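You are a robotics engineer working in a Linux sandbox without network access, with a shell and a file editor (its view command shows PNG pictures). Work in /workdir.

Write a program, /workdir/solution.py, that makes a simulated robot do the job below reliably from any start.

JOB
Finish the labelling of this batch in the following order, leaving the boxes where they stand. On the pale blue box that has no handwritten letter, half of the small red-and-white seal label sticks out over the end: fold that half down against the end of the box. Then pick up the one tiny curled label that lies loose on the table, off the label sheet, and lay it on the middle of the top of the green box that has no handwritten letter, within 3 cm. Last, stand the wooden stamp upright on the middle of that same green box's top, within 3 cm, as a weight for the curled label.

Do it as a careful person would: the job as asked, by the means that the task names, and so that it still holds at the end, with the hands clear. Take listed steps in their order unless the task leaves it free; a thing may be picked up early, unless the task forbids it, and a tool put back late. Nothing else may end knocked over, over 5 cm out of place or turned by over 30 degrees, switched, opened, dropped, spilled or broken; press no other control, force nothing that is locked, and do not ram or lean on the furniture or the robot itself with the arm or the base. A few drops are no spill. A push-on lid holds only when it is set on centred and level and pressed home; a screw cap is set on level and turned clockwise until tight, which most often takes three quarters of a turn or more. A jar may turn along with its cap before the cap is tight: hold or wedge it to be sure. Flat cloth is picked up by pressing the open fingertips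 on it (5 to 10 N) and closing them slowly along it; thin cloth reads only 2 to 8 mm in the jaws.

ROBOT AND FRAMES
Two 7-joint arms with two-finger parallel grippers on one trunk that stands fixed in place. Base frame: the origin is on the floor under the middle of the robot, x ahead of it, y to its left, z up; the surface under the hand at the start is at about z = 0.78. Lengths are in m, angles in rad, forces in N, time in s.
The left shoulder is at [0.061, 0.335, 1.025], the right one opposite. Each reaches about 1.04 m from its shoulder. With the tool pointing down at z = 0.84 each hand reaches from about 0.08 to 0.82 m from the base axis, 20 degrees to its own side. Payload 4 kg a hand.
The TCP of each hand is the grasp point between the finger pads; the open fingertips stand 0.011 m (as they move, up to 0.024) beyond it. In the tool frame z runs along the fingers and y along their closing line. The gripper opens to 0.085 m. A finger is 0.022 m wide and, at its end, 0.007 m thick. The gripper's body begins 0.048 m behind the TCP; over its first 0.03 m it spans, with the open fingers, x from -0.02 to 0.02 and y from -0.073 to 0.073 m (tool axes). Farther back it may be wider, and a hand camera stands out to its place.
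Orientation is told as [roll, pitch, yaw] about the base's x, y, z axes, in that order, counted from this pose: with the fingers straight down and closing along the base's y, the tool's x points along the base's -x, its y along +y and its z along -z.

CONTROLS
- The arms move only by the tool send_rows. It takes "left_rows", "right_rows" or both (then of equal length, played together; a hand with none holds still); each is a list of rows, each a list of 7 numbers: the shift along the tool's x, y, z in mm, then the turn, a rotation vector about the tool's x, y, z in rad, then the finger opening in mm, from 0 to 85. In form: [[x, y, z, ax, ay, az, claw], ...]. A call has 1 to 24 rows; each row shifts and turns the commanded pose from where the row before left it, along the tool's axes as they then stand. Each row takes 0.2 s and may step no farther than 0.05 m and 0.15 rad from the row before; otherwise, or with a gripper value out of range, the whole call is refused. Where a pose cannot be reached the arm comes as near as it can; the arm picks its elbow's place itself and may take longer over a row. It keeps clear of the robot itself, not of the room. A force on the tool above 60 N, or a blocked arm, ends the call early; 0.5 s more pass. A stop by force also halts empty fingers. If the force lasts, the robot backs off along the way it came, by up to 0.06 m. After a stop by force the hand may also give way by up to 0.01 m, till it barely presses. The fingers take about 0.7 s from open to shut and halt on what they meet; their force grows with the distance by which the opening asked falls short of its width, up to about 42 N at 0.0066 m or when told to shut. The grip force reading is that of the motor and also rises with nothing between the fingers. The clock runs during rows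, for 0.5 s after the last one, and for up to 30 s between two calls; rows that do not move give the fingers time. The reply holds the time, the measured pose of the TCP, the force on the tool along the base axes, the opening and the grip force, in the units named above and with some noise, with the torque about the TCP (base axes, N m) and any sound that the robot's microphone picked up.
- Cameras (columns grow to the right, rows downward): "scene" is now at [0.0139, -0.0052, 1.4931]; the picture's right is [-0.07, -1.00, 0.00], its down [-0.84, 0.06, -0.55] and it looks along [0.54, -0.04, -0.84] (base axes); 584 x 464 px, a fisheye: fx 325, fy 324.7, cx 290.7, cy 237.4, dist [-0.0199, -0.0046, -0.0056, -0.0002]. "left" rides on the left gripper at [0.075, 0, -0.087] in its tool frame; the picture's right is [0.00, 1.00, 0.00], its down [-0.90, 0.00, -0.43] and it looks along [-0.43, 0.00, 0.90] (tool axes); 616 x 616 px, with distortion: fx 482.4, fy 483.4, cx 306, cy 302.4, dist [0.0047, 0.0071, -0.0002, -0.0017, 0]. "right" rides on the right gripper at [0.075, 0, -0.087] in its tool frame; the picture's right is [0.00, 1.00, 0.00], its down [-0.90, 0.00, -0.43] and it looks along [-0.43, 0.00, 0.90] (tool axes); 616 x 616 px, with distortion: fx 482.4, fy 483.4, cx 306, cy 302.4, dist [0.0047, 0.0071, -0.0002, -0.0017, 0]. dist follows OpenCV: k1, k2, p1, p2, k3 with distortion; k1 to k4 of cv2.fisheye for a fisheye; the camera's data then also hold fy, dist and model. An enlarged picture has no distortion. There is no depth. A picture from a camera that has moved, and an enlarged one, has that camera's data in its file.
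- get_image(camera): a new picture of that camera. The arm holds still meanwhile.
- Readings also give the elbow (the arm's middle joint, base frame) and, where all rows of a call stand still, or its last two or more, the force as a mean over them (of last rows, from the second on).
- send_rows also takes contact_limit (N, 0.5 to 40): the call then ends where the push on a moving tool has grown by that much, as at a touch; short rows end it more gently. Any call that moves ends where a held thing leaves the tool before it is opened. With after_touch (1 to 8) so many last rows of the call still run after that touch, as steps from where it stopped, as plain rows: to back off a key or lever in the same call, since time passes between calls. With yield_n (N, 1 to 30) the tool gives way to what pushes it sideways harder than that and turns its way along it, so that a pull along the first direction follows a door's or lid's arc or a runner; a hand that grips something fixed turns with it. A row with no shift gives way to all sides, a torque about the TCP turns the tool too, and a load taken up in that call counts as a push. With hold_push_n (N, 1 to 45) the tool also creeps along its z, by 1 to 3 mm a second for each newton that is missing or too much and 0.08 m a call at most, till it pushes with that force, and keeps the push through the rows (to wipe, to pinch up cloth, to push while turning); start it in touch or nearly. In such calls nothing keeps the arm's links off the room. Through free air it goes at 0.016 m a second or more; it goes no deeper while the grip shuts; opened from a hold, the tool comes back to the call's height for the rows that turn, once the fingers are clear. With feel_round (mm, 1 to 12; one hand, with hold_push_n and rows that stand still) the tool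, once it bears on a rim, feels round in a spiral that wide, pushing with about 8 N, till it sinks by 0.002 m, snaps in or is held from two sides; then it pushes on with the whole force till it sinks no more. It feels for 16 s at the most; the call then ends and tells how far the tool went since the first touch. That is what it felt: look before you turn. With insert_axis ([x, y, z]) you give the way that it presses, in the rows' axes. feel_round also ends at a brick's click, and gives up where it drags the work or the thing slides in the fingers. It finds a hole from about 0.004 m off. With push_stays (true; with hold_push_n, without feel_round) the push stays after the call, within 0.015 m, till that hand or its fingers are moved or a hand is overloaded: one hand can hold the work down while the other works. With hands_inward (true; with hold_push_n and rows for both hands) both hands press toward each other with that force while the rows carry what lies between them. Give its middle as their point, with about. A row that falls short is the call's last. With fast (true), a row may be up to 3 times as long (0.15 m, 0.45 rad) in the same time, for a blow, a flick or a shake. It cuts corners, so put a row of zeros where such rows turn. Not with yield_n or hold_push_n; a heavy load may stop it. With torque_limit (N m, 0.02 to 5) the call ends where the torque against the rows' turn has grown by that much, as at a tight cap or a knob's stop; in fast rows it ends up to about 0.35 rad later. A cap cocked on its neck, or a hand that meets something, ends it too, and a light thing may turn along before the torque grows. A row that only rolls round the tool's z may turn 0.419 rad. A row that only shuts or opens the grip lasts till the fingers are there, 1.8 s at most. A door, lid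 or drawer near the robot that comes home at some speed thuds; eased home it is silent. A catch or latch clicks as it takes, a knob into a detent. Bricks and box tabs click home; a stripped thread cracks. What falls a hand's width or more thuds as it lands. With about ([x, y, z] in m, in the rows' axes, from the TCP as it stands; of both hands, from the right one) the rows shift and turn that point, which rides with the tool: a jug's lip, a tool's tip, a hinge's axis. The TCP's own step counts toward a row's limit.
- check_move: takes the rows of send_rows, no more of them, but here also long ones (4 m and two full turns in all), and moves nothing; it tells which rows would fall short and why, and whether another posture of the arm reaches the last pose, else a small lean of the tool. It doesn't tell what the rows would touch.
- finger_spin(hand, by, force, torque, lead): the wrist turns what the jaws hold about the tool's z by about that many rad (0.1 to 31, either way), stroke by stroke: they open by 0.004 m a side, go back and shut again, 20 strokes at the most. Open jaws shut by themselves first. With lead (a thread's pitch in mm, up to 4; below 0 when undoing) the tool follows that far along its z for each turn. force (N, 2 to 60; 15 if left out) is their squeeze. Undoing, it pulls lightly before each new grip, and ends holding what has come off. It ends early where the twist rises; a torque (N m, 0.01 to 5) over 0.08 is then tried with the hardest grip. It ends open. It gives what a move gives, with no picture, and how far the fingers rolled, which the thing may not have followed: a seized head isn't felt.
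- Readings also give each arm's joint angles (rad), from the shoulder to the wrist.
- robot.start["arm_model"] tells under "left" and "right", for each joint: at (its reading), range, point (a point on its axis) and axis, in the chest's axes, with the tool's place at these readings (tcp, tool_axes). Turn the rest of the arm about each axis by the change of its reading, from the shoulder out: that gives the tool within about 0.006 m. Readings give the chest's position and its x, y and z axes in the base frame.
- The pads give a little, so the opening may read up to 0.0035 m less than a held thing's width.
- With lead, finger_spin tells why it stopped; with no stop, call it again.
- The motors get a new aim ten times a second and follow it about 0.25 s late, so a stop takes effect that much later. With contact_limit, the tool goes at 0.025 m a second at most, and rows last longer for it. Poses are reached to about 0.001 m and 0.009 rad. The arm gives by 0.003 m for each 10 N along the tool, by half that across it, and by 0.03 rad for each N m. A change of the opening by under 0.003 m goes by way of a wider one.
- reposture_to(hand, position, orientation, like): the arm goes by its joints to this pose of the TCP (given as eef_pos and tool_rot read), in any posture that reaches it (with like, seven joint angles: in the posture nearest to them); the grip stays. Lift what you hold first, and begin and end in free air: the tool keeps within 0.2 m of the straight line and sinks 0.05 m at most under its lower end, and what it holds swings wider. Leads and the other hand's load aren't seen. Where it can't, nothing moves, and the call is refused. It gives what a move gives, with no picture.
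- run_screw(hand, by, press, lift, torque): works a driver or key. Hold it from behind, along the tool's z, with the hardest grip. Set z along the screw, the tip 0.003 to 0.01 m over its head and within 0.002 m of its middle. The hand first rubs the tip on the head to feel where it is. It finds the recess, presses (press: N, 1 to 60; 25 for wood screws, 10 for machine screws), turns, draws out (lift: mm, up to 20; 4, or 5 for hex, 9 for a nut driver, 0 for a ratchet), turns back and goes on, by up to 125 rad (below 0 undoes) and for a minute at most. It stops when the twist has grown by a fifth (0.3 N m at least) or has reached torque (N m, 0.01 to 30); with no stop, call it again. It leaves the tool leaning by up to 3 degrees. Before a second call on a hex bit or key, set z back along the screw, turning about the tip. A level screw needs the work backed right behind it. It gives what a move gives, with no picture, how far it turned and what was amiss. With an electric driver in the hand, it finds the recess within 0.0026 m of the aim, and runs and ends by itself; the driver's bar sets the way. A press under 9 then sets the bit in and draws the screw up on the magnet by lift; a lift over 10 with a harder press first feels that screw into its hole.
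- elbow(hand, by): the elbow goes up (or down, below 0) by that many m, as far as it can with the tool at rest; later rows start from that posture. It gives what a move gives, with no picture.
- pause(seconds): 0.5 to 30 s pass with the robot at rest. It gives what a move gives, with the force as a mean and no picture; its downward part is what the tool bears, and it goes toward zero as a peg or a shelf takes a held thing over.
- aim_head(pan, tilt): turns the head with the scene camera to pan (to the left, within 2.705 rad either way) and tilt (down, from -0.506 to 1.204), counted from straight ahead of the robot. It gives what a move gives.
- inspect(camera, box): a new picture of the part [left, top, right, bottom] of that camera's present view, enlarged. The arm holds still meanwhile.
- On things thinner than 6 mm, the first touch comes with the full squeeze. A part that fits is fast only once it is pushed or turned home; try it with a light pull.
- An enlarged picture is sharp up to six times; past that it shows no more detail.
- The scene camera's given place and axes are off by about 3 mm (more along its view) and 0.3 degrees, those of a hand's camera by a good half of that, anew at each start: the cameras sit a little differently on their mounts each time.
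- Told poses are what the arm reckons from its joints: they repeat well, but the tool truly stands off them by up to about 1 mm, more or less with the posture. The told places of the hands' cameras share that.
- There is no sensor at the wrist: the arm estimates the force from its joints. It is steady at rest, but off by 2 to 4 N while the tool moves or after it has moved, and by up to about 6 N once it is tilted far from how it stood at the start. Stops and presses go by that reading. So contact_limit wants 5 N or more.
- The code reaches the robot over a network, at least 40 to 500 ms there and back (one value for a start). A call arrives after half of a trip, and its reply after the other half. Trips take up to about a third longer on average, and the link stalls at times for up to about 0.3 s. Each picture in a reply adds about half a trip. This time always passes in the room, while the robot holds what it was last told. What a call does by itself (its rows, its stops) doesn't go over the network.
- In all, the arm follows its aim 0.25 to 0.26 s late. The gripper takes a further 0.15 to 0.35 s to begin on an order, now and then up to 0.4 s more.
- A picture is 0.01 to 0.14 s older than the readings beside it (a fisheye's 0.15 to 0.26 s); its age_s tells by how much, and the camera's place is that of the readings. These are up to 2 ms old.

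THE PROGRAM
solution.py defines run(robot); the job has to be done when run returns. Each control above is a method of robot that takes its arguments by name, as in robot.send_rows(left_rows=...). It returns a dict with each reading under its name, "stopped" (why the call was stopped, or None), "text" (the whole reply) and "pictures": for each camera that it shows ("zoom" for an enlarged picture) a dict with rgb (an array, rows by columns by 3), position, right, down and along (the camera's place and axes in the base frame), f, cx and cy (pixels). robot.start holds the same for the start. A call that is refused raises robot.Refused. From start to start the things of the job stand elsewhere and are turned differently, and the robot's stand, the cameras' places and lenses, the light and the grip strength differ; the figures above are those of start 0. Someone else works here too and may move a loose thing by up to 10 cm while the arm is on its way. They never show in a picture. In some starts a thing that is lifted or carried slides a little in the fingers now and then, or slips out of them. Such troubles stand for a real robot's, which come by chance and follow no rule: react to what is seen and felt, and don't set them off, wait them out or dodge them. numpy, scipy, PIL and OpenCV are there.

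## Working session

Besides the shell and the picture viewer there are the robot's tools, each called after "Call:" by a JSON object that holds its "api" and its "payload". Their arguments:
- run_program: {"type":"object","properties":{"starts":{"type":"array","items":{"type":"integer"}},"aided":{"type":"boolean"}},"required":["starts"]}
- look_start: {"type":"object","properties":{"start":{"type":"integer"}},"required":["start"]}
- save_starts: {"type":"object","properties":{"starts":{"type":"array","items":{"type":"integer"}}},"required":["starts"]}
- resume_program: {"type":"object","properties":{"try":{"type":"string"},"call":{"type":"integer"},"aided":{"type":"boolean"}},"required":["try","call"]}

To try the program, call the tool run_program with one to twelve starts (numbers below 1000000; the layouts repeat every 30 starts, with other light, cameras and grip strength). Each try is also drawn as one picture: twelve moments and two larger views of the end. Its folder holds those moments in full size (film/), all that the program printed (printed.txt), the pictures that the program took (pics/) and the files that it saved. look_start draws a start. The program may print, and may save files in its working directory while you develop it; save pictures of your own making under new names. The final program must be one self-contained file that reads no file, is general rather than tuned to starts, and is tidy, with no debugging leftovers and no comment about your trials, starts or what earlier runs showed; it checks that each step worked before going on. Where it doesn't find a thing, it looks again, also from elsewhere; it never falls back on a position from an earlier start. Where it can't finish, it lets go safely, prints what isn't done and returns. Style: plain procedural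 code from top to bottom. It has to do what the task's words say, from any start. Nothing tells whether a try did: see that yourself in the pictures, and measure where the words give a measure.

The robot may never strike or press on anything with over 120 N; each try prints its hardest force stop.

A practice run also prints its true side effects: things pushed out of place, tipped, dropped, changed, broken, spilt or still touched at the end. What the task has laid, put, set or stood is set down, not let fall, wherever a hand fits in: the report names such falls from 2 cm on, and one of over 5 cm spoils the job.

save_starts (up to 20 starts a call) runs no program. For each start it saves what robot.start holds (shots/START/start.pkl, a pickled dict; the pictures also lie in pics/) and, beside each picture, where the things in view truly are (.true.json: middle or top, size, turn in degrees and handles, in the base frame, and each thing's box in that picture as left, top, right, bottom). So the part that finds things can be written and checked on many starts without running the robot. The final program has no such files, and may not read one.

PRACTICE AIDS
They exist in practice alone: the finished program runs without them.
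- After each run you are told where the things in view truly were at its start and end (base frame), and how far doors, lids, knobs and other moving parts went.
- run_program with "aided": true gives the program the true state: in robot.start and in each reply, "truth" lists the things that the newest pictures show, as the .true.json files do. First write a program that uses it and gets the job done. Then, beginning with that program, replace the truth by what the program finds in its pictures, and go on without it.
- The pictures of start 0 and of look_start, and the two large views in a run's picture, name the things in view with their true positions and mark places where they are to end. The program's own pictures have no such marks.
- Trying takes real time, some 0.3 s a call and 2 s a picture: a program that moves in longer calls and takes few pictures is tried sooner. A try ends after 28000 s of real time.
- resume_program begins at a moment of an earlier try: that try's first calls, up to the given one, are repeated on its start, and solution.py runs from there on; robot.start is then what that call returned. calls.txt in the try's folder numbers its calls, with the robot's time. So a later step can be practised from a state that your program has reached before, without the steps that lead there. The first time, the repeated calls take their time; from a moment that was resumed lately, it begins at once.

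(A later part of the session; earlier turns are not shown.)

View /workdir/runs/046_start60659/film.png

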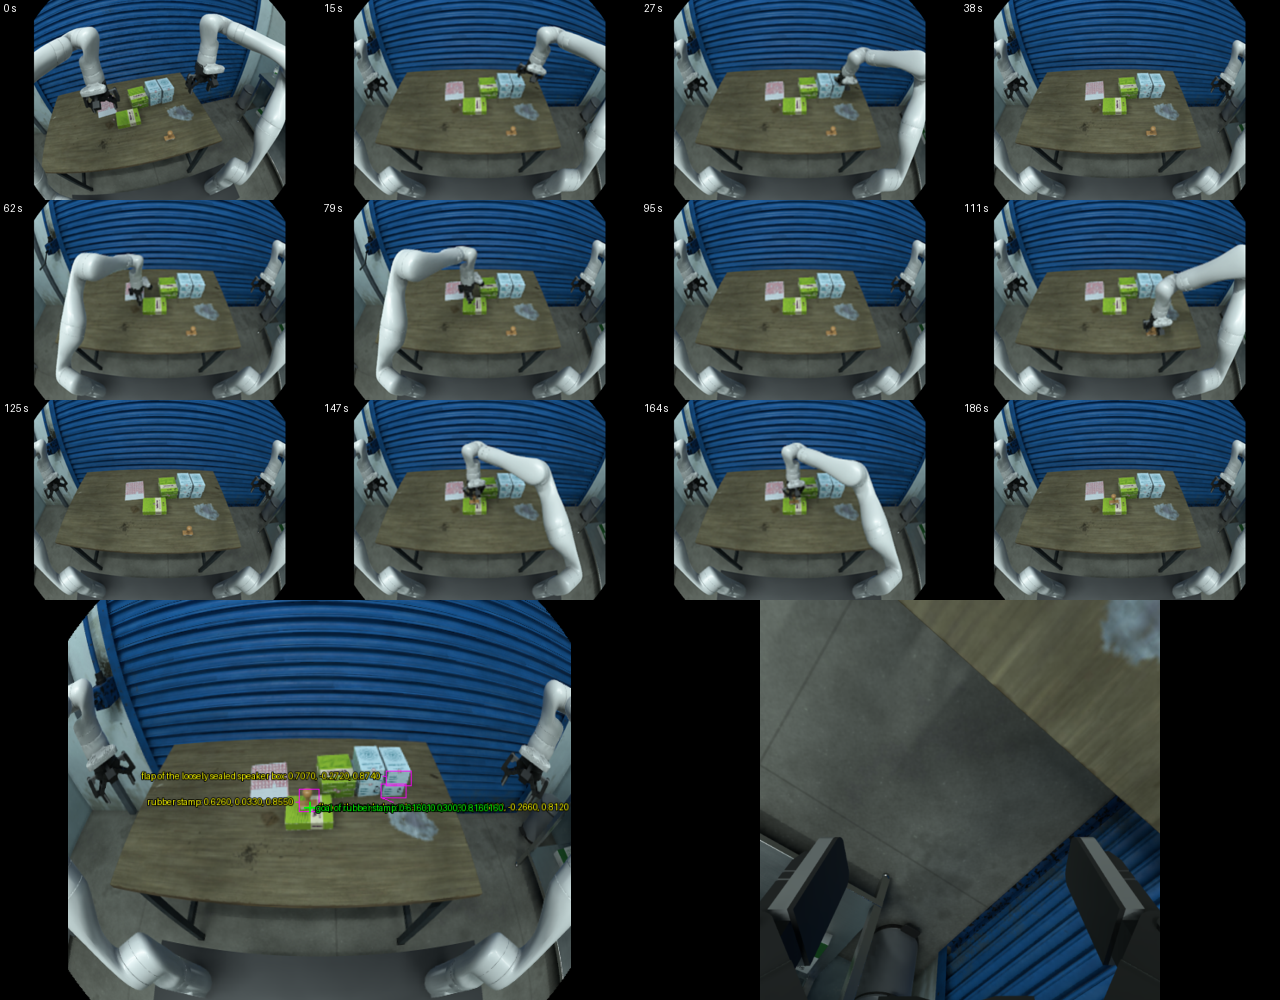

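View /workdir/runs/046_start70915/film.png

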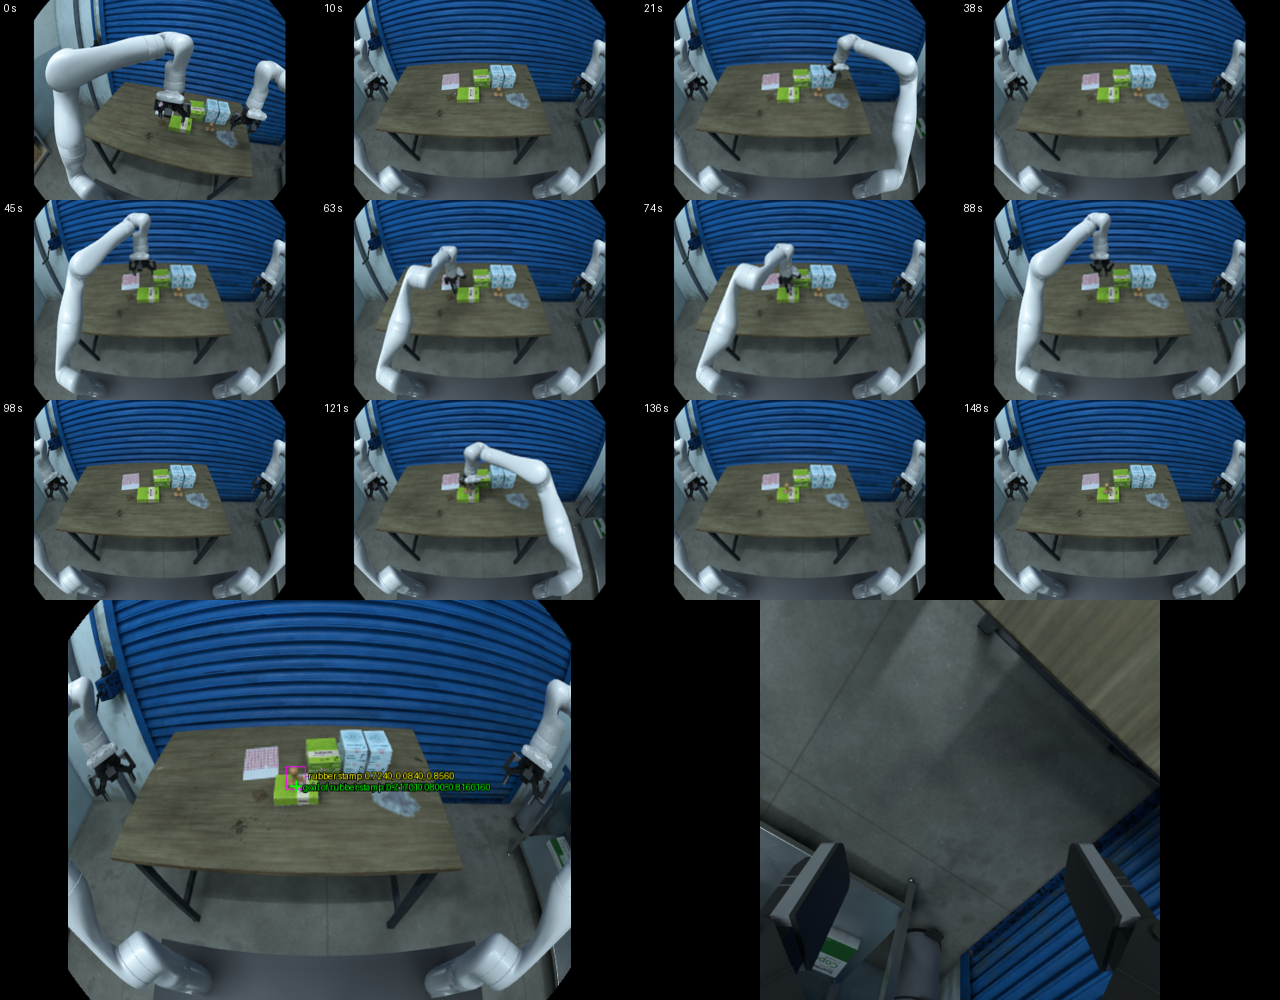

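```bash
cd /workdir && sed -n 420,760p solution.py
```

```text
def angle_between(rotation, other):
    return Rotation.from_matrix(rotation.T @ other).magnitude()


def nearest_hand(point):
    return "left" if point[1] > -0.04 else "right"


def azimuth(hand, point):
    """The heading from a shoulder to a point."""
    return np.arctan2(point[1] - SHOULDER[hand][1], point[0] - SHOULDER[hand][0])


def wrist_turn(hand, point, yaw):
    """How far a yaw is turned outward from the arm's own heading. The wrist is at ease from 0.3 on."""
    return (SIDE[hand] * (yaw - azimuth(hand, point)) + 0.7) % (2 * np.pi) - 0.7


def turned(hand, point, turn):
    return orientation(azimuth(hand, point) + SIDE[hand] * turn)


def leaned(hand, point, rotation, lean):
    """The rotation with the fingers leaned away from the shoulder."""
    return Rotation.from_rotvec(-lean * across(azimuth(hand, point))).as_matrix() @ rotation


def wrist_of(hand, place, rotation):
    """The way from the shoulder to the wrist."""
    return place - WRIST * rotation[:, 2] - SHOULDER[hand]


def within_reach(hand, place, rotation):
    """Whether a pose neither stretches the elbow nor bends the wrist too far."""
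    wrist = wrist_of(hand, place, rotation)
    length = np.linalg.norm(wrist)
    cosines = [wrist @ rotation[:, 2] / length, (length ** 2 + FOREARM ** 2 - UPPER_ARM ** 2) / (2 * length * FOREARM)]
    to_fingers, to_forearm = np.arccos(np.clip(cosines, -1, 1))
    return length < REACH and to_fingers - to_forearm < WRIST_BEND


def reaching(hand, point, rotation, offset):
    """The pose that has a point at this offset in the tool frame, leaned no more than the reach needs."""
    for lean in np.arange(0, 0.9, 0.01):
        tilted = leaned(hand, point, rotation, lean)
        if within_reach(hand, point - tilted @ offset, tilted):
            return point - tilted @ offset, tilted
    raise Trouble("a place is out of reach")


def raised(hand, place, rotation, height):
    """The place, lifted to at least this height and drawn toward the shoulder till it is within reach."""
    place = np.array([place[0], place[1], max(place[2], height)])
    outward = ahead(azimuth(hand, place - WRIST * rotation[:, 2]))
    places = [place - way * outward for way in np.arange(0, 0.3, 0.002)]
    return next((nearer for nearer in places if within_reach(hand, nearer, rotation)), place)


def hand_points(place, rotation, claw):
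    """Points on the outside of the fingers, the gripper's body and its camera."""
    finger = claw / 2000 + FINGER_THICKNESS
    levels = [(TIPS[2], 0.011, finger), (-0.01, 0.011, finger + 0.01), (-0.048, 0.02, 0.073), (-0.078, 0.04, 0.073),
              (-0.13, 0.05, 0.05), (-0.18, 0.05, 0.05)]
    points = [(x * half_x, y * half_y, z) for z, half_x, half_y in levels
              for x in np.linspace(-1, 1, 5) for y in np.linspace(-1, 1, 9)]
    points += [CAMERA_PLACE + (x, y, 0.02) for x in (-0.02, 0.02) for y in (-0.025, 0.025)]
    return place + np.array(points) @ rotation.T


def clearance(points, piles):
    """The least distance from points to piles of boxes, each given as (top's middle, heading, size)."""
    distances = [1.0]
    for top, heading, size in piles:
        offset = (points - top) @ np.array([ahead(heading), across(heading), UP]).T
        offset[:, :2] = np.abs(offset[:, :2]) - size[:2] / 2
        distances.append(np.linalg.norm(np.maximum(offset, 0), axis=1).min())
    return min(distances)


# ---------------------------------------------------------------- moves

def measured_pose(reading, hand):
    roll, pitch, yaw = reading[hand + "_tool_rot"]
    return np.array(reading[hand + "_eef_pos"]), orientation(yaw, pitch, roll)


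def straight_rows(start, rotation, place, end_rotation, claw, step):
    turn = Rotation.from_matrix(rotation.T @ end_rotation).as_rotvec()
    count = int(max(np.linalg.norm(place - start) / step, np.linalg.norm(turn) / 0.12)) + 1
    rows = []
    for _ in range(count):
        rows.append([*map(float, rotation.T @ (place - start) * 1000 / count), *map(float, turn / count), claw])
        rotation = rotation @ Rotation.from_rotvec(turn / count).as_matrix()
    return rows


def note_pose(hand, reading, place, rotation, tolerance):
    """Keep the commanded pose, unless the arm stands off it. Returns whether the arm got there."""
    here, here_rotation = measured_pose(reading, hand)
    error, angle = np.linalg.norm(here - place), angle_between(here_rotation, rotation)
    hands[hand].update(place=here if error > tolerance else place, rotation=here_rotation if angle > 0.02 else rotation)
    return error < 0.012 and angle < 0.08


def move(robot, hand, place, rotation=None, claw=None, step=0.04, settle=0, touch=None, exact=True):
    """Go straight to a pose. With touch (N), stop at a contact. Returns the last reading."""
    state = hands[hand]
    start = state["place"]
    rotation = state["rotation"] if rotation is None else rotation
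    state["claw"] = claw = state["claw"] if claw is None else claw
    rows = straight_rows(start, state["rotation"], place, rotation, claw, step) + [[0] * 6 + [claw]] * settle
    options = {"contact_limit": touch} if touch else {}
    for first in range(0, len(rows), 24):
        reading = robot.send_rows(**{hand + "_rows": rows[first:first + 24]}, **options)
        if reading["stopped"]:
            break
    touched = touch and reading["stopped"] and "as much as was asked" in reading["stopped"]
    if touched:
        way = (place - start) / np.linalg.norm(place - start)
        place = start + way * ((measured_pose(reading, hand)[0] - start) @ way)
    arrived = note_pose(hand, reading, place, rotation, 0.002 if settle else 0.005)
    if reading["stopped"] and not touched:
        raise Trouble(reading["stopped"])
    if exact and not arrived:
        raise Trouble("the arm fell short of a pose")
    return reading


def shift(robot, hand, by, **options):
    return move(robot, hand, hands[hand]["place"] + by, **options)


def set_claw(robot, hand, claw):
    return shift(robot, hand, 0, claw=claw, settle=2)


def swing(robot, hand, place, rotation):
    """Go to a pose by the joints, into a posture with the elbow up and no joint near its end."""
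    roll, pitch, yaw = Rotation.from_matrix(rotation @ POINTING_DOWN).as_euler("xyz")
    posture = [-SIDE[hand] * azimuth(hand, place) - 0.3, 0.6, -0.5, 1.3, 0.3, 1.2,
               np.pi - 0.4 - wrist_turn(hand, place, yaw)]
    try:
        reading = robot.reposture_to(hand=hand, position=place.tolist(), orientation=[roll, pitch, yaw],
                                     like=np.clip(posture, -2.8, 2.8).tolist())
    except robot.Refused:
        return
    note_pose(hand, reading, place, rotation, 0.005)


def travel(robot, hand, place, rotation, claw=85, far=False):
    """Bring an empty hand to a pose by a way that leads over everything on the table."""
    here, here_rotation = hands[hand]["place"], hands[hand]["rotation"]
    far = far or np.linalg.norm((place - here)[:2]) > 0.2 or angle_between(rotation, here_rotation) > 1.0
    height = SWING_HEIGHT if far else CLEAR_HEIGHT
    if here[2] < height - 0.002:
        move(robot, hand, raised(hand, here, here_rotation, height), exact=False)
        if hands[hand]["place"][2] < CLEAR_HEIGHT - 0.02:
            raise Trouble("the arm could not rise")
    if far:
        swing(robot, hand, raised(hand, place, rotation, height), rotation)
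    if place[2] < CLEAR_HEIGHT - 0.002:
        move(robot, hand, raised(hand, place, rotation, CLEAR_HEIGHT), rotation, claw)
    move(robot, hand, place, rotation, claw, settle=1)


def park(robot, keep=None):
    """Take the hands, except the one to keep, out of the work area and out of the head's view."""
    for hand, side in SIDE.items():
        place = np.array([0.48, side * 0.56, 1.05])
        if hand != keep and np.linalg.norm(hands[hand]["place"] - place) > 0.02:
            travel(robot, hand, place, turned(hand, place, 0.4), far=True)


def let_go(robot):
    """Set down whatever is held, back off upward, and take the hands away."""
    try:
        for hand, state in hands.items():
            width = robot.pause(seconds=0.5)[hand + "_grip_width"] if state["holding"] else 0
            state["holding"] = False
            if width > EMPTY_GRIP:
                shift(robot, hand, (TABLE + 0.015 - state["place"][2]) * UP, step=0.004, touch=6, exact=False)
                set_claw(robot, hand, min(1000 * width + 24, 85))
            if state["place"][2] < CLEAR_HEIGHT:
                shift(robot, hand, -0.06 * state["rotation"][:, 2], step=0.02, exact=False)
        park(robot)
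    except (Trouble, robot.Refused) as trouble:
        print(f"Trouble while letting go: {trouble}.")


# ---------------------------------------------------------------- looking

def picture(robot, camera):
    pic = robot.get_image(camera=camera)["pictures"][camera]
    return dict(with_masks(pic, colour_cast(camera, pic)), camera=camera)


def enlarged(robot, pic, point, half):
    """A new picture of the part round a point, which is twice half pixels wide in pic."""
    u, v = np.clip(project(pic, point), half, np.array(pic["rgb"].shape[1::-1]) - half).astype(int).tolist()
    reply = robot.inspect(camera=pic["camera"], box=[u - half, v - half, u + half, v + half])
    return with_masks(reply["pictures"]["zoom"], pic["cast"])


def look_at(robot, hand, point, distance, rotation=None):
    """A picture by a hand's camera, from at least that far."""
    rotation = turned(hand, point, 0.35) if rotation is None else rotation
    place, rotation = reaching(hand, point, rotation, CAMERA_PLACE + distance * CAMERA_ALONG)
    back = -rotation @ CAMERA_ALONG
    park(robot, keep=hand)
    travel(robot, hand, place + back * max(CLEAR_HEIGHT - place[2], 0) / back[2], rotation)
    return picture(robot, hand)


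def search(robot, what, find, *known):
    """Run a finder on the head camera's picture and, failing that, on the hand cameras' from elsewhere."""
    park(robot)
    found = find(robot, picture(robot, "scene"), *known)
    for x, y in ((0.7, 0.15), (0.45, 0.15), (0.7, -0.2), (0.45, -0.2)):
        if found is None:
            spot = np.array([x, y, TABLE])
            found = find(robot, look_at(robot, nearest_hand(spot), spot, 0.42), *known)
    if found is None:
        raise Trouble(f"{what} was not found")
    return found


def marks_in_view(robot, pic, level):
    """The label-sized red marks that a camera sees. The head's picture is enlarged piece by piece."""
    pieces = [pic]
    if pic["camera"] == "scene":
        pieces = [enlarged(robot, pic, np.array([x, y, TABLE]), 70) for x in (0.8, 0.48) for y in (-0.3, 0, 0.3)]
    marks = [mark for piece in pieces for mark in red_marks(piece, "pink", level)]
    distinct = []
    for mark in sorted(marks, key=lambda mark: -mark["area"]):
        if all(np.linalg.norm(mark["place"] - other["place"]) > 0.012 for other in distinct):
            distinct.append(mark)
    return distinct


def mark_near(pic, point, within, shade="red"):
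    """The largest red mark that lies near a point, if there is one."""
    marks = red_marks(pic, shade, point[2])
    return next((mark for mark in marks if np.linalg.norm(mark["place"] - point) < within), None)


# ---------------------------------------------------------------- step 1: the seal

def examine_seal(robot, seal):
    """Measure a seal from close by, and from one side so that the slope of its free half shows."""
    hand = nearest_hand(seal)
    for turn in (0.55, -0.45):
        wide = look_at(robot, hand, seal[:3], 0.19, orientation(seal[3] + SIDE[hand] * turn, -0.45))
        pic = enlarged(robot, wide, seal[:3], 60)
        mark = mark_near(pic, seal[:3], 0.015)
        measured, quality = measure_seal(pic, mark, [seal[2]]) if mark else (None, 0)
        if quality > 0.75:
            return measured
    raise Trouble("the seal was not seen well")


def unlettered_seals(robot, wide, piles):
    """The seals on pale blue boxes without a letter in a hand's picture. All blue piles are noted."""
    seals = []
    for mark in [mark for mark in red_marks(wide, "pink", BLUE_TOPS[-1]) if mark["pale"] > 0.7][:3]:
        pic = enlarged(robot, wide, mark["place"], 100)
        near = mark_near(pic, mark["place"], 0.01)
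        seal, quality = measure_seal(pic, near, BLUE_TOPS) if near else (None, 0)
        if quality > 0.65:
            piles.append((seal[:3] + BLUE_BOX[0] / 2 * ahead(seal[3]), seal[3], BLUE_BOX))
            if seal_box_ink(pic, seal) < LEAST_INK:
                seals.append(seal)
    return seals


def find_seal(robot, wide, piles):
    """The seal that sticks up on a pale blue box without a letter."""
    for mark in [mark for mark in marks_in_view(robot, wide, BLUE_TOPS[-1]) if mark["pale"] > 0.8][:3]:
        hand, point = nearest_hand(mark["place"]), mark["place"]
        pic = look_at(robot, hand, point, 0.28, leaned(hand, point, turned(hand, point, 0.35), 0.3))
        for seal in unlettered_seals(robot, pic, piles):
            seal = examine_seal(robot, seal)
            if seal[4] > FOLDED:
                return seal
    return None


def fold_seal(robot, job):
    """Sweep the free half over the box's edge with the shut fingertips, and press it down."""
    if "seal" in job:
        job["seal"] = examine_seal(robot, job.pop("seal"))
    else:
        job["seal"] = search(robot, "the loose seal", find_seal, job["piles"])
    seal = job["seal"]
    hand = nearest_hand(seal)
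    inward, rotation = ahead(seal[3]), orientation(seal[3], -0.45)
    start = seal[:3] + LABEL_HALF / 2 * UP - rotation @ (TIPS + (FINGER_WIDTH / 2, 0, 0))
    travel(robot, hand, start - 0.025 * inward + 0.03 * UP, rotation, claw=0)
    move(robot, hand, start - 0.018 * inward, step=0.015, settle=1)
    move(robot, hand, start + LABEL_HALF / 2 * inward, step=0.005, touch=6)
    shift(robot, hand, -0.012 * UP, step=0.001, touch=5)
    robot.pause(seconds=1.0)
    shift(robot, hand, 0.04 * UP, step=0.02)

    if examine_seal(robot, seal)[4] > FOLDED:
        raise Trouble("the seal still stands up")


# ---------------------------------------------------------------- step 2: the curled label

def find_green_box(robot, wide, piles):
    """The green box without a letter. The other green piles are noted."""
    found = None
    for pile in green_piles(wide):
        pic = enlarged(robot, wide, pile[:3], 55) if wide["camera"] == "scene" else wide
        pile = follow_pile(pic, pile, 0.015)
        if found is None and cover(pic, green_outline(pile), "green") > 0.8 and green_box_ink(pic, pile) < LEAST_INK:
            found = pile
        else:
            piles.append((pile[:3], pile[3], GREEN_BOX))
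    return found


def examine_box(robot, job):
    """Measure the green box anew from above. Returns the picture."""
    if "box" not in job:
        job["box"] = search(robot, "the green box without a letter", find_green_box, job["piles"])
    box = job.pop("box")
    pic = look_at(robot, nearest_hand(box), box[:3], 0.26)
    box = follow_pile(pic, box, 0.1)
    if cover(pic, green_outline(box), "green") < 0.7:
        raise Trouble("the green box was not seen well")
    job["box"] = box
    job["piles"] = [pile for pile in job["piles"] if not on_box(job, pile[0])]
    return pic


def all_piles(job):
    return job["piles"] + [(job["box"][:3], job["box"][3], GREEN_BOX)]
```

```bash
cd /workdir && sed -n 760,1079p solution.py
```

```text
def on_box(job, point):
    return clearance(np.array([[*point[:2], TABLE]]), all_piles(job)[-1:]) < 0.001


def off_middle(job, point):
    return np.linalg.norm(point[:2] - job["box"][:2])


def in_sight(job, pic, point, margin):
    """Whether the line from a camera to a point passes all boxes, with that much to spare."""
    return clearance(np.linspace(point, pic["position"], 200), all_piles(job)) > margin


def carrying_height(job, start, body):
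    """The lowest height at which a load passes the boxes on its way. The body's points count from its foot."""
    for height in job["box"][2] + np.array([0.015, 0.05, 0.1]):
        way = np.linspace([*start[:2], height], [*job["box"][:2], height], 30)
        if clearance((way[:, None] + body).reshape(-1, 3), job["piles"]) > 0.012:
            break
    return height


def lies_loose(mark, pic, job):
    """Whether a mark lies alone on the bare table: neither on the sheet nor on a box."""
    return mark["table"] > 0.4 and mark["pink"] < 0.1 and mark["pale"] < 0.3 and in_sight(job, pic, mark["place"], 0)


def examine_label(robot, point, job):
    """The curled label, on the green box or on the table round a point, from the first side that shows it well."""
    hand = nearest_hand(point)
    for turn in (0.35, 1.2, 2.2):
        wide = look_at(robot, hand, point, 0.26, turned(hand, point, turn))
        marks = [mark for mark in red_marks(wide, "pink", job["box"][2]) if on_box(job, mark["place"])]
        marks += [mark for mark in red_marks(wide, "pink", TABLE) if lies_loose(mark, wide, job)]
        for mark in sorted(marks, key=lambda mark: -mark["area"])[:3]:
            pic = enlarged(robot, wide, mark["place"], 55)
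            near = mark_near(pic, mark["place"], 0.012)
            label, quality = measure_label(pic, near, mark["place"][2]) if near else (None, 0)
            if quality > 0.78:
                return label
    return None


def find_label(robot, wide, job):
    for mark in marks_in_view(robot, wide, TABLE):
        label = examine_label(robot, mark["place"], job) if lies_loose(mark, wide, job) else None
        if label is not None:
            return label
    return None


def plan_pinch(hand, label, job):
    """The spot and rotation for a pinch: across the label's fold, as nearly as the boxes leave room.

    Where the fingers would stand too far askew, a sweep along their closing line is given as well.
    """
    fold, square = label[:3], label[3] + np.pi / 2
    piles = job["piles"] if on_box(job, fold) else all_piles(job)
    options = [(abs(skew) + 3 * skew ** 2 + 25 * abs(aside) + 6000 * aside ** 2, skew, aside)
               for skew in np.linspace(-1.56, 1.56, 53) for aside in np.linspace(-0.012, 0.012, 13)]
    for _, skew, aside in sorted(options):
        upright = turned(hand, fold, (wrist_turn(hand, fold, square + skew) - 0.1) % np.pi + 0.1)
        spot = fold + aside * upright[:, 0]
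        points = hand_points(*reaching(hand, spot, upright, TIPS), PINCH_CLAW)
        homeward = upright[:, 1] * (-1 if upright[0, 1] > 0 else 1)
        for length in (0.0,) if abs(skew) < 0.62 else (0.035, -0.035):
            if min(clearance(points + way * homeward, piles) for way in (0, length / 2, length)) > 0.0025:
                return spot, upright, length * homeward
    raise Trouble("there is no room for the fingers round the label")


def straddle_label(robot, hand, label, spot, upright, job):
    """Lower the open fingers round the label. Returns how high their tips are over the ground."""
    travel(robot, hand, *reaching(hand, spot + 0.08 * UP, upright, TIPS), claw=PINCH_CLAW)
    pic = enlarged(robot, picture(robot, hand), spot, 70)
    if in_sight(job, pic, label[:3] + 0.004 * UP, 0.003) and not mark_near(pic, label[:3], 0.01, "pink"):
        raise Trouble("the label is no longer where it was")

    place, rotation = reaching(hand, spot + 0.012 * UP, upright, TIPS)
    move(robot, hand, place, rotation, step=0.005, settle=1, touch=8)
    shift(robot, hand, -0.018 * UP, step=0.002, touch=5)
    shift(robot, hand, 0.001 * UP, settle=1)
    height = (hands[hand]["place"] + rotation @ TIPS - spot)[2]
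    if height > 0.007:
        raise Trouble("the fingers met something before the table")
    return height


def label_is_free(robot, hand, goal, upright):
    """Whether the label stays on the box. Seen from aside, one that clings to a finger lies far off the goal."""
    move(robot, hand, *reaching(hand, goal + 0.02 * UP, upright, TIPS), claw=24, step=0.01)
    move(robot, hand, *reaching(hand, goal + 0.035 * UP - 0.03 * upright[:, 0], upright, TIPS), step=0.015, settle=1)
    return mark_near(enlarged(robot, picture(robot, hand), goal, 120), goal, 0.022) is not None


def release_label(robot, hand, goal, upright):
    """Let the label go. While it clings to a finger, pin its flat half with the other one and open again."""
    hands[hand]["holding"] = False
    set_claw(robot, hand, 6)
    shift(robot, hand, 0.002 * UP, claw=24, settle=2)
    for push in (0.001, 0.002, 0.003):
        if label_is_free(robot, hand, goal, upright):
            return
        move(robot, hand, *reaching(hand, goal + 0.012 * UP, upright, TIPS), claw=4, step=0.015, settle=2)
        shift(robot, hand, -0.018 * UP, step=0.002, touch=5)
        shift(robot, hand, -push * UP, settle=1)
        set_claw(robot, hand, 16)
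        shift(robot, hand, 0.012 * UP, step=0.003)


def carry_label(robot, label, job):
    """Pinch the label's raised half, and lay it down on the middle of the box."""
    hand = nearest_hand(label)
    spot, upright, sweep = plan_pinch(hand, label, job)
    height = straddle_label(robot, hand, label, spot, upright, job)
    if sweep.any():
        shift(robot, hand, 0.001 * UP, settle=1)
        shift(robot, hand, sweep, step=0.003, touch=8)
        shift(robot, hand, -0.15 * sweep + 0.002 * UP, settle=1)
        raise Trouble("the label lay askew, and had to be pushed round first")
    if set_claw(robot, hand, 0)[hand + "_grip_width"] < EMPTY_GRIP:
        set_claw(robot, hand, 12)
        raise Trouble("the fingers missed the label")
    hands[hand]["holding"] = True

    goal = job["box"][:3] + upright[:, 0] * (upright[:, 0] @ (spot - label[:3]))
    level = carrying_height(job, spot, hand_points(-upright @ TIPS, upright, 0))
    move(robot, hand, *reaching(hand, np.array([*spot[:2], level]), upright, TIPS), step=0.01)
    move(robot, hand, *reaching(hand, np.array([*goal[:2], level]), upright, TIPS), step=0.02)
    move(robot, hand, *reaching(hand, goal + (height + 0.002) * UP, upright, TIPS), step=0.004, settle=1, touch=5)
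    release_label(robot, hand, goal, upright)


def lay_label(robot, job):
    """Pinch up the curled label and lay it on the middle of the green box."""
    examine_box(robot, job)
    label = examine_label(robot, job["box"][:3], job)
    if label is None:
        label = search(robot, "the curled label", find_label, job)
    if off_middle(job, label) > NEAR_MIDDLE:
        carry_label(robot, label, job)
        examine_box(robot, job)
        label = examine_label(robot, job["box"][:3], job)
    if label is None or off_middle(job, label) > NEAR_MIDDLE:
        raise Trouble("the label does not lie on the middle of the box")
    job["label"] = label - [*job["box"][:3], 0, 0]


# ---------------------------------------------------------------- step 3: the stamp

def stamp_in(pic, job):
    """The stamp in a picture, standing or fallen, on the table or on the green box."""
    found, best = None, 0.76
    for mask in wooden_patches(pic)[:2]:
        for level in (TABLE, job["box"][2]):
            for height, sides in ((KNOB_HEIGHT, [0]), (KNOB_RADIUS, [1, 2, 3, 4])):
                stamp, quality = measure_stamp(pic, mask, level + height, sides)
                if quality > best and on_box(job, stamp) == (level > TABLE):
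                    found, best = stamp, quality
    return found


def stands_on_label(stamp, job):
    """Whether the stamp stands upright on the middle of the box, with its sole over the label's place."""
    if stamp is None or stamp[4] or off_middle(job, stamp) > 0.022:
        return False
    label = job["box"][:3] + job["label"][:3]
    return clearance(label[None], [(stamp[:3], stamp[3], STAMP_BASE)]) < 0.001


def find_stamp(robot, wide, job):
    for mask in wooden_patches(wide)[:3]:
        point = on_level(wide, middle_of(mask), TABLE + 0.04)
        stamp = stamp_in(look_at(robot, nearest_hand(point), point, 0.3), job)
        if stamp is not None:
            return stamp
    return None


def grip_place(knob, rotation, stamp):
    """The TCP's place for a grip on the knob. A fallen stamp is taken nearer to the fingertips."""
    return knob[:3] - (0.012 if stamp[4] else 0.005) * rotation[:, 2]


def at_ease(hand, place, rotation):
    """Whether the arm can come down to a pose along its fingers, and lift from it."""
    reached = all(within_reach(hand, place + way, rotation) for way in (0.04 * UP, -APPROACH * rotation[:, 2]))
    return reached and np.linalg.norm(wrist_of(hand, place, rotation)) > 0.27


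def plan_grip(stamp, job):
    """The hand, and its rotations at the stamp and at the box, with the least lean and room to spare.

    A fallen stamp is taken with the hand tipped like the stamp, so that it stands again at the box.
    """
    knob, goal = stamp[:3], job["box"][:3] + KNOB_HEIGHT * UP
    plans = []
    for hand in SIDE:
        heading = stamp[3] if stamp[4] else azimuth(hand, knob)
        to_stamp = tipped(heading, stamp[4]) @ tipped(azimuth(hand, goal), 0).T
        for turn in (0.0, np.pi) if stamp[4] else (0.3, 0.0, 0.7, 1.1, 1.5, 1.9):
            for lean in np.arange(0, 1.6 if stamp[4] else 0.75, 0.03):
                at_box = leaned(hand, goal, turned(hand, goal, turn), lean)
                poses = [(grip_place(point, rotation, stamp), rotation)
                         for point, rotation in ((knob, to_stamp @ at_box), (goal, at_box))]
                points = np.vstack([hand_points(*pose, 60) for pose in poses])
                if points[:, 2].min() > TABLE and all(at_ease(hand, *pose) for pose in poses):
                    slope = max(np.arccos(-rotation[2, 2].clip(-1, 1)) for _, rotation in poses)
                    cost = slope + 0.3 * min(abs(turn - 0.3), 1.6) + 0.3 * (hand != nearest_hand(knob))
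                    cramp = 80 * max(0.02 - clearance(points, all_piles(job)), 0)
                    plans.append((cost + cramp, hand, poses[0][1], at_box))
    if not plans:
        raise Trouble("the stamp is out of reach")
    return min(plans, key=lambda plan: plan[0])[1:]


def grip_stamp(robot, hand, stamp, rotation, job):
    """Grip the stamp by its knob, looking again as the hand comes down. Returns where it was."""
    travel(robot, hand, grip_place(stamp, rotation, stamp) - APPROACH * rotation[:, 2], rotation, claw=60)
    for gap in (0.04, 0.0):
        seen = stamp_in(picture(robot, hand), job)
        if seen is None or np.linalg.norm(seen[:3] - stamp[:3]) > 0.015:
            raise Trouble("the stamp is no longer where it was")
        move(robot, hand, grip_place(seen, rotation, stamp) - gap * rotation[:, 2], step=0.005, settle=1, touch=8)
    if cover(picture(robot, hand), stamp_outline(seen)[2:3], "wood") < 0.5:
        raise Trouble("the stamp's knob is not between the fingers")
    width = set_claw(robot, hand, 0)[hand + "_grip_width"]
    hands[hand]["holding"] = True
    if abs(width - 2 * KNOB_RADIUS) > 0.006:
        raise Trouble("the fingers missed the stamp's knob")
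    return seen


def press_stamp(robot, hand):
    """Lower the stamp till it bears on something. Returns the height of the hand."""
    shift(robot, hand, -0.022 * UP, step=0.002, touch=6)
    return hands[hand]["place"][2]


def set_stamp_on_label(robot, hand, goal, outward):
    """Come down aslant on the label, which smooths it open and makes its flat half stick.

    A half that leans over props the stamp up instead. Then the sole's edge wipes it open.
    """
    move(robot, hand, goal + 0.015 * UP - 0.012 * outward, step=0.004, touch=8)
    move(robot, hand, goal + 0.002 * UP, step=0.003, touch=8)
    level = goal[2]
    for _ in range(2):
        if press_stamp(robot, hand) < level + 0.002:
            return
        shift(robot, hand, 0.008 * UP, settle=1)
        shift(robot, hand, -0.042 * outward, step=0.01, settle=1)
        level = press_stamp(robot, hand)
        shift(robot, hand, 0.004 * UP, settle=1)
        move(robot, hand, goal + (level + 0.004 - goal[2]) * UP, step=0.003, touch=8)
    press_stamp(robot, hand)


def stand_stamp(robot, job):
    """Carry the stamp by its knob and stand it on the label."""
    if "box" not in job:
        examine_box(robot, job)
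    stamp = search(robot, "the stamp", find_stamp, job)
    if stands_on_label(stamp, job):
        return
    hand, at_stamp, at_box = plan_grip(stamp, job)
    park(robot, keep=hand)
    stamp = grip_stamp(robot, hand, stamp, at_stamp, job)

    outward = ahead(job["label"][3])
    on_label = grip_place(job["label"][:3] + 0.002 * outward + KNOB_HEIGHT * UP, at_box, stamp)
    over = job["box"][:3] + on_label - 0.012 * outward
    if stamp[4]:
        shift(robot, hand, 0.04 * UP, step=0.01)
        travel(robot, hand, over + 0.03 * UP, at_box, claw=0, far=True)
    else:
        foot = stamp[:3] - KNOB_HEIGHT * UP
        body = np.vstack([corners for corners, _ in stamp_outline(stamp)]) - foot
        shift(robot, hand, (carrying_height(job, foot, body) - foot[2]) * UP, step=0.015)
        move(robot, hand, np.array([*over[:2], hands[hand]["place"][2]]), at_box, step=0.02, settle=1)
        job["box"] = follow_pile(picture(robot, hand), job["box"], 0.1)
    set_stamp_on_label(robot, hand, job["box"][:3] + on_label, outward)
    hands[hand]["holding"] = False
    set_claw(robot, hand, 60)
    shift(robot, hand, -APPROACH * at_box[:, 2], step=0.02)

    if not stands_on_label(stamp_in(examine_box(robot, job), job), job):
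        raise Trouble("the stamp does not stand on the label, on the middle of the box")


# ---------------------------------------------------------------- the job

def attempt(robot, step, job):
    """Try a step till it has worked, a few times at most."""
    for _ in range(ATTEMPTS):
        try:
            step(robot, job)
            return True
        except (Trouble, robot.Refused) as trouble:
            print(f"Trouble in {step.__name__}: {trouble}.")
            let_go(robot)
    return False


def run(robot):
    tint_counts.clear()
    for hand in SIDE:
        place, rotation = measured_pose(robot.start, hand)
        hands[hand] = {"place": place, "rotation": rotation, "claw": 85, "holding": False}
    robot.aim_head(pan=0.0, tilt=0.85)

    job = {"piles": []}
    steps = [("folding the seal", fold_seal), ("laying the label on the green box", lay_label),
             ("standing the stamp on it", stand_stamp)]
    while steps and attempt(robot, steps[0][1], job):
        steps.pop(0)
    let_go(robot)
    print("Not done: " + ", ".join(name for name, _ in steps) + "." if steps else "The job is done.")
```

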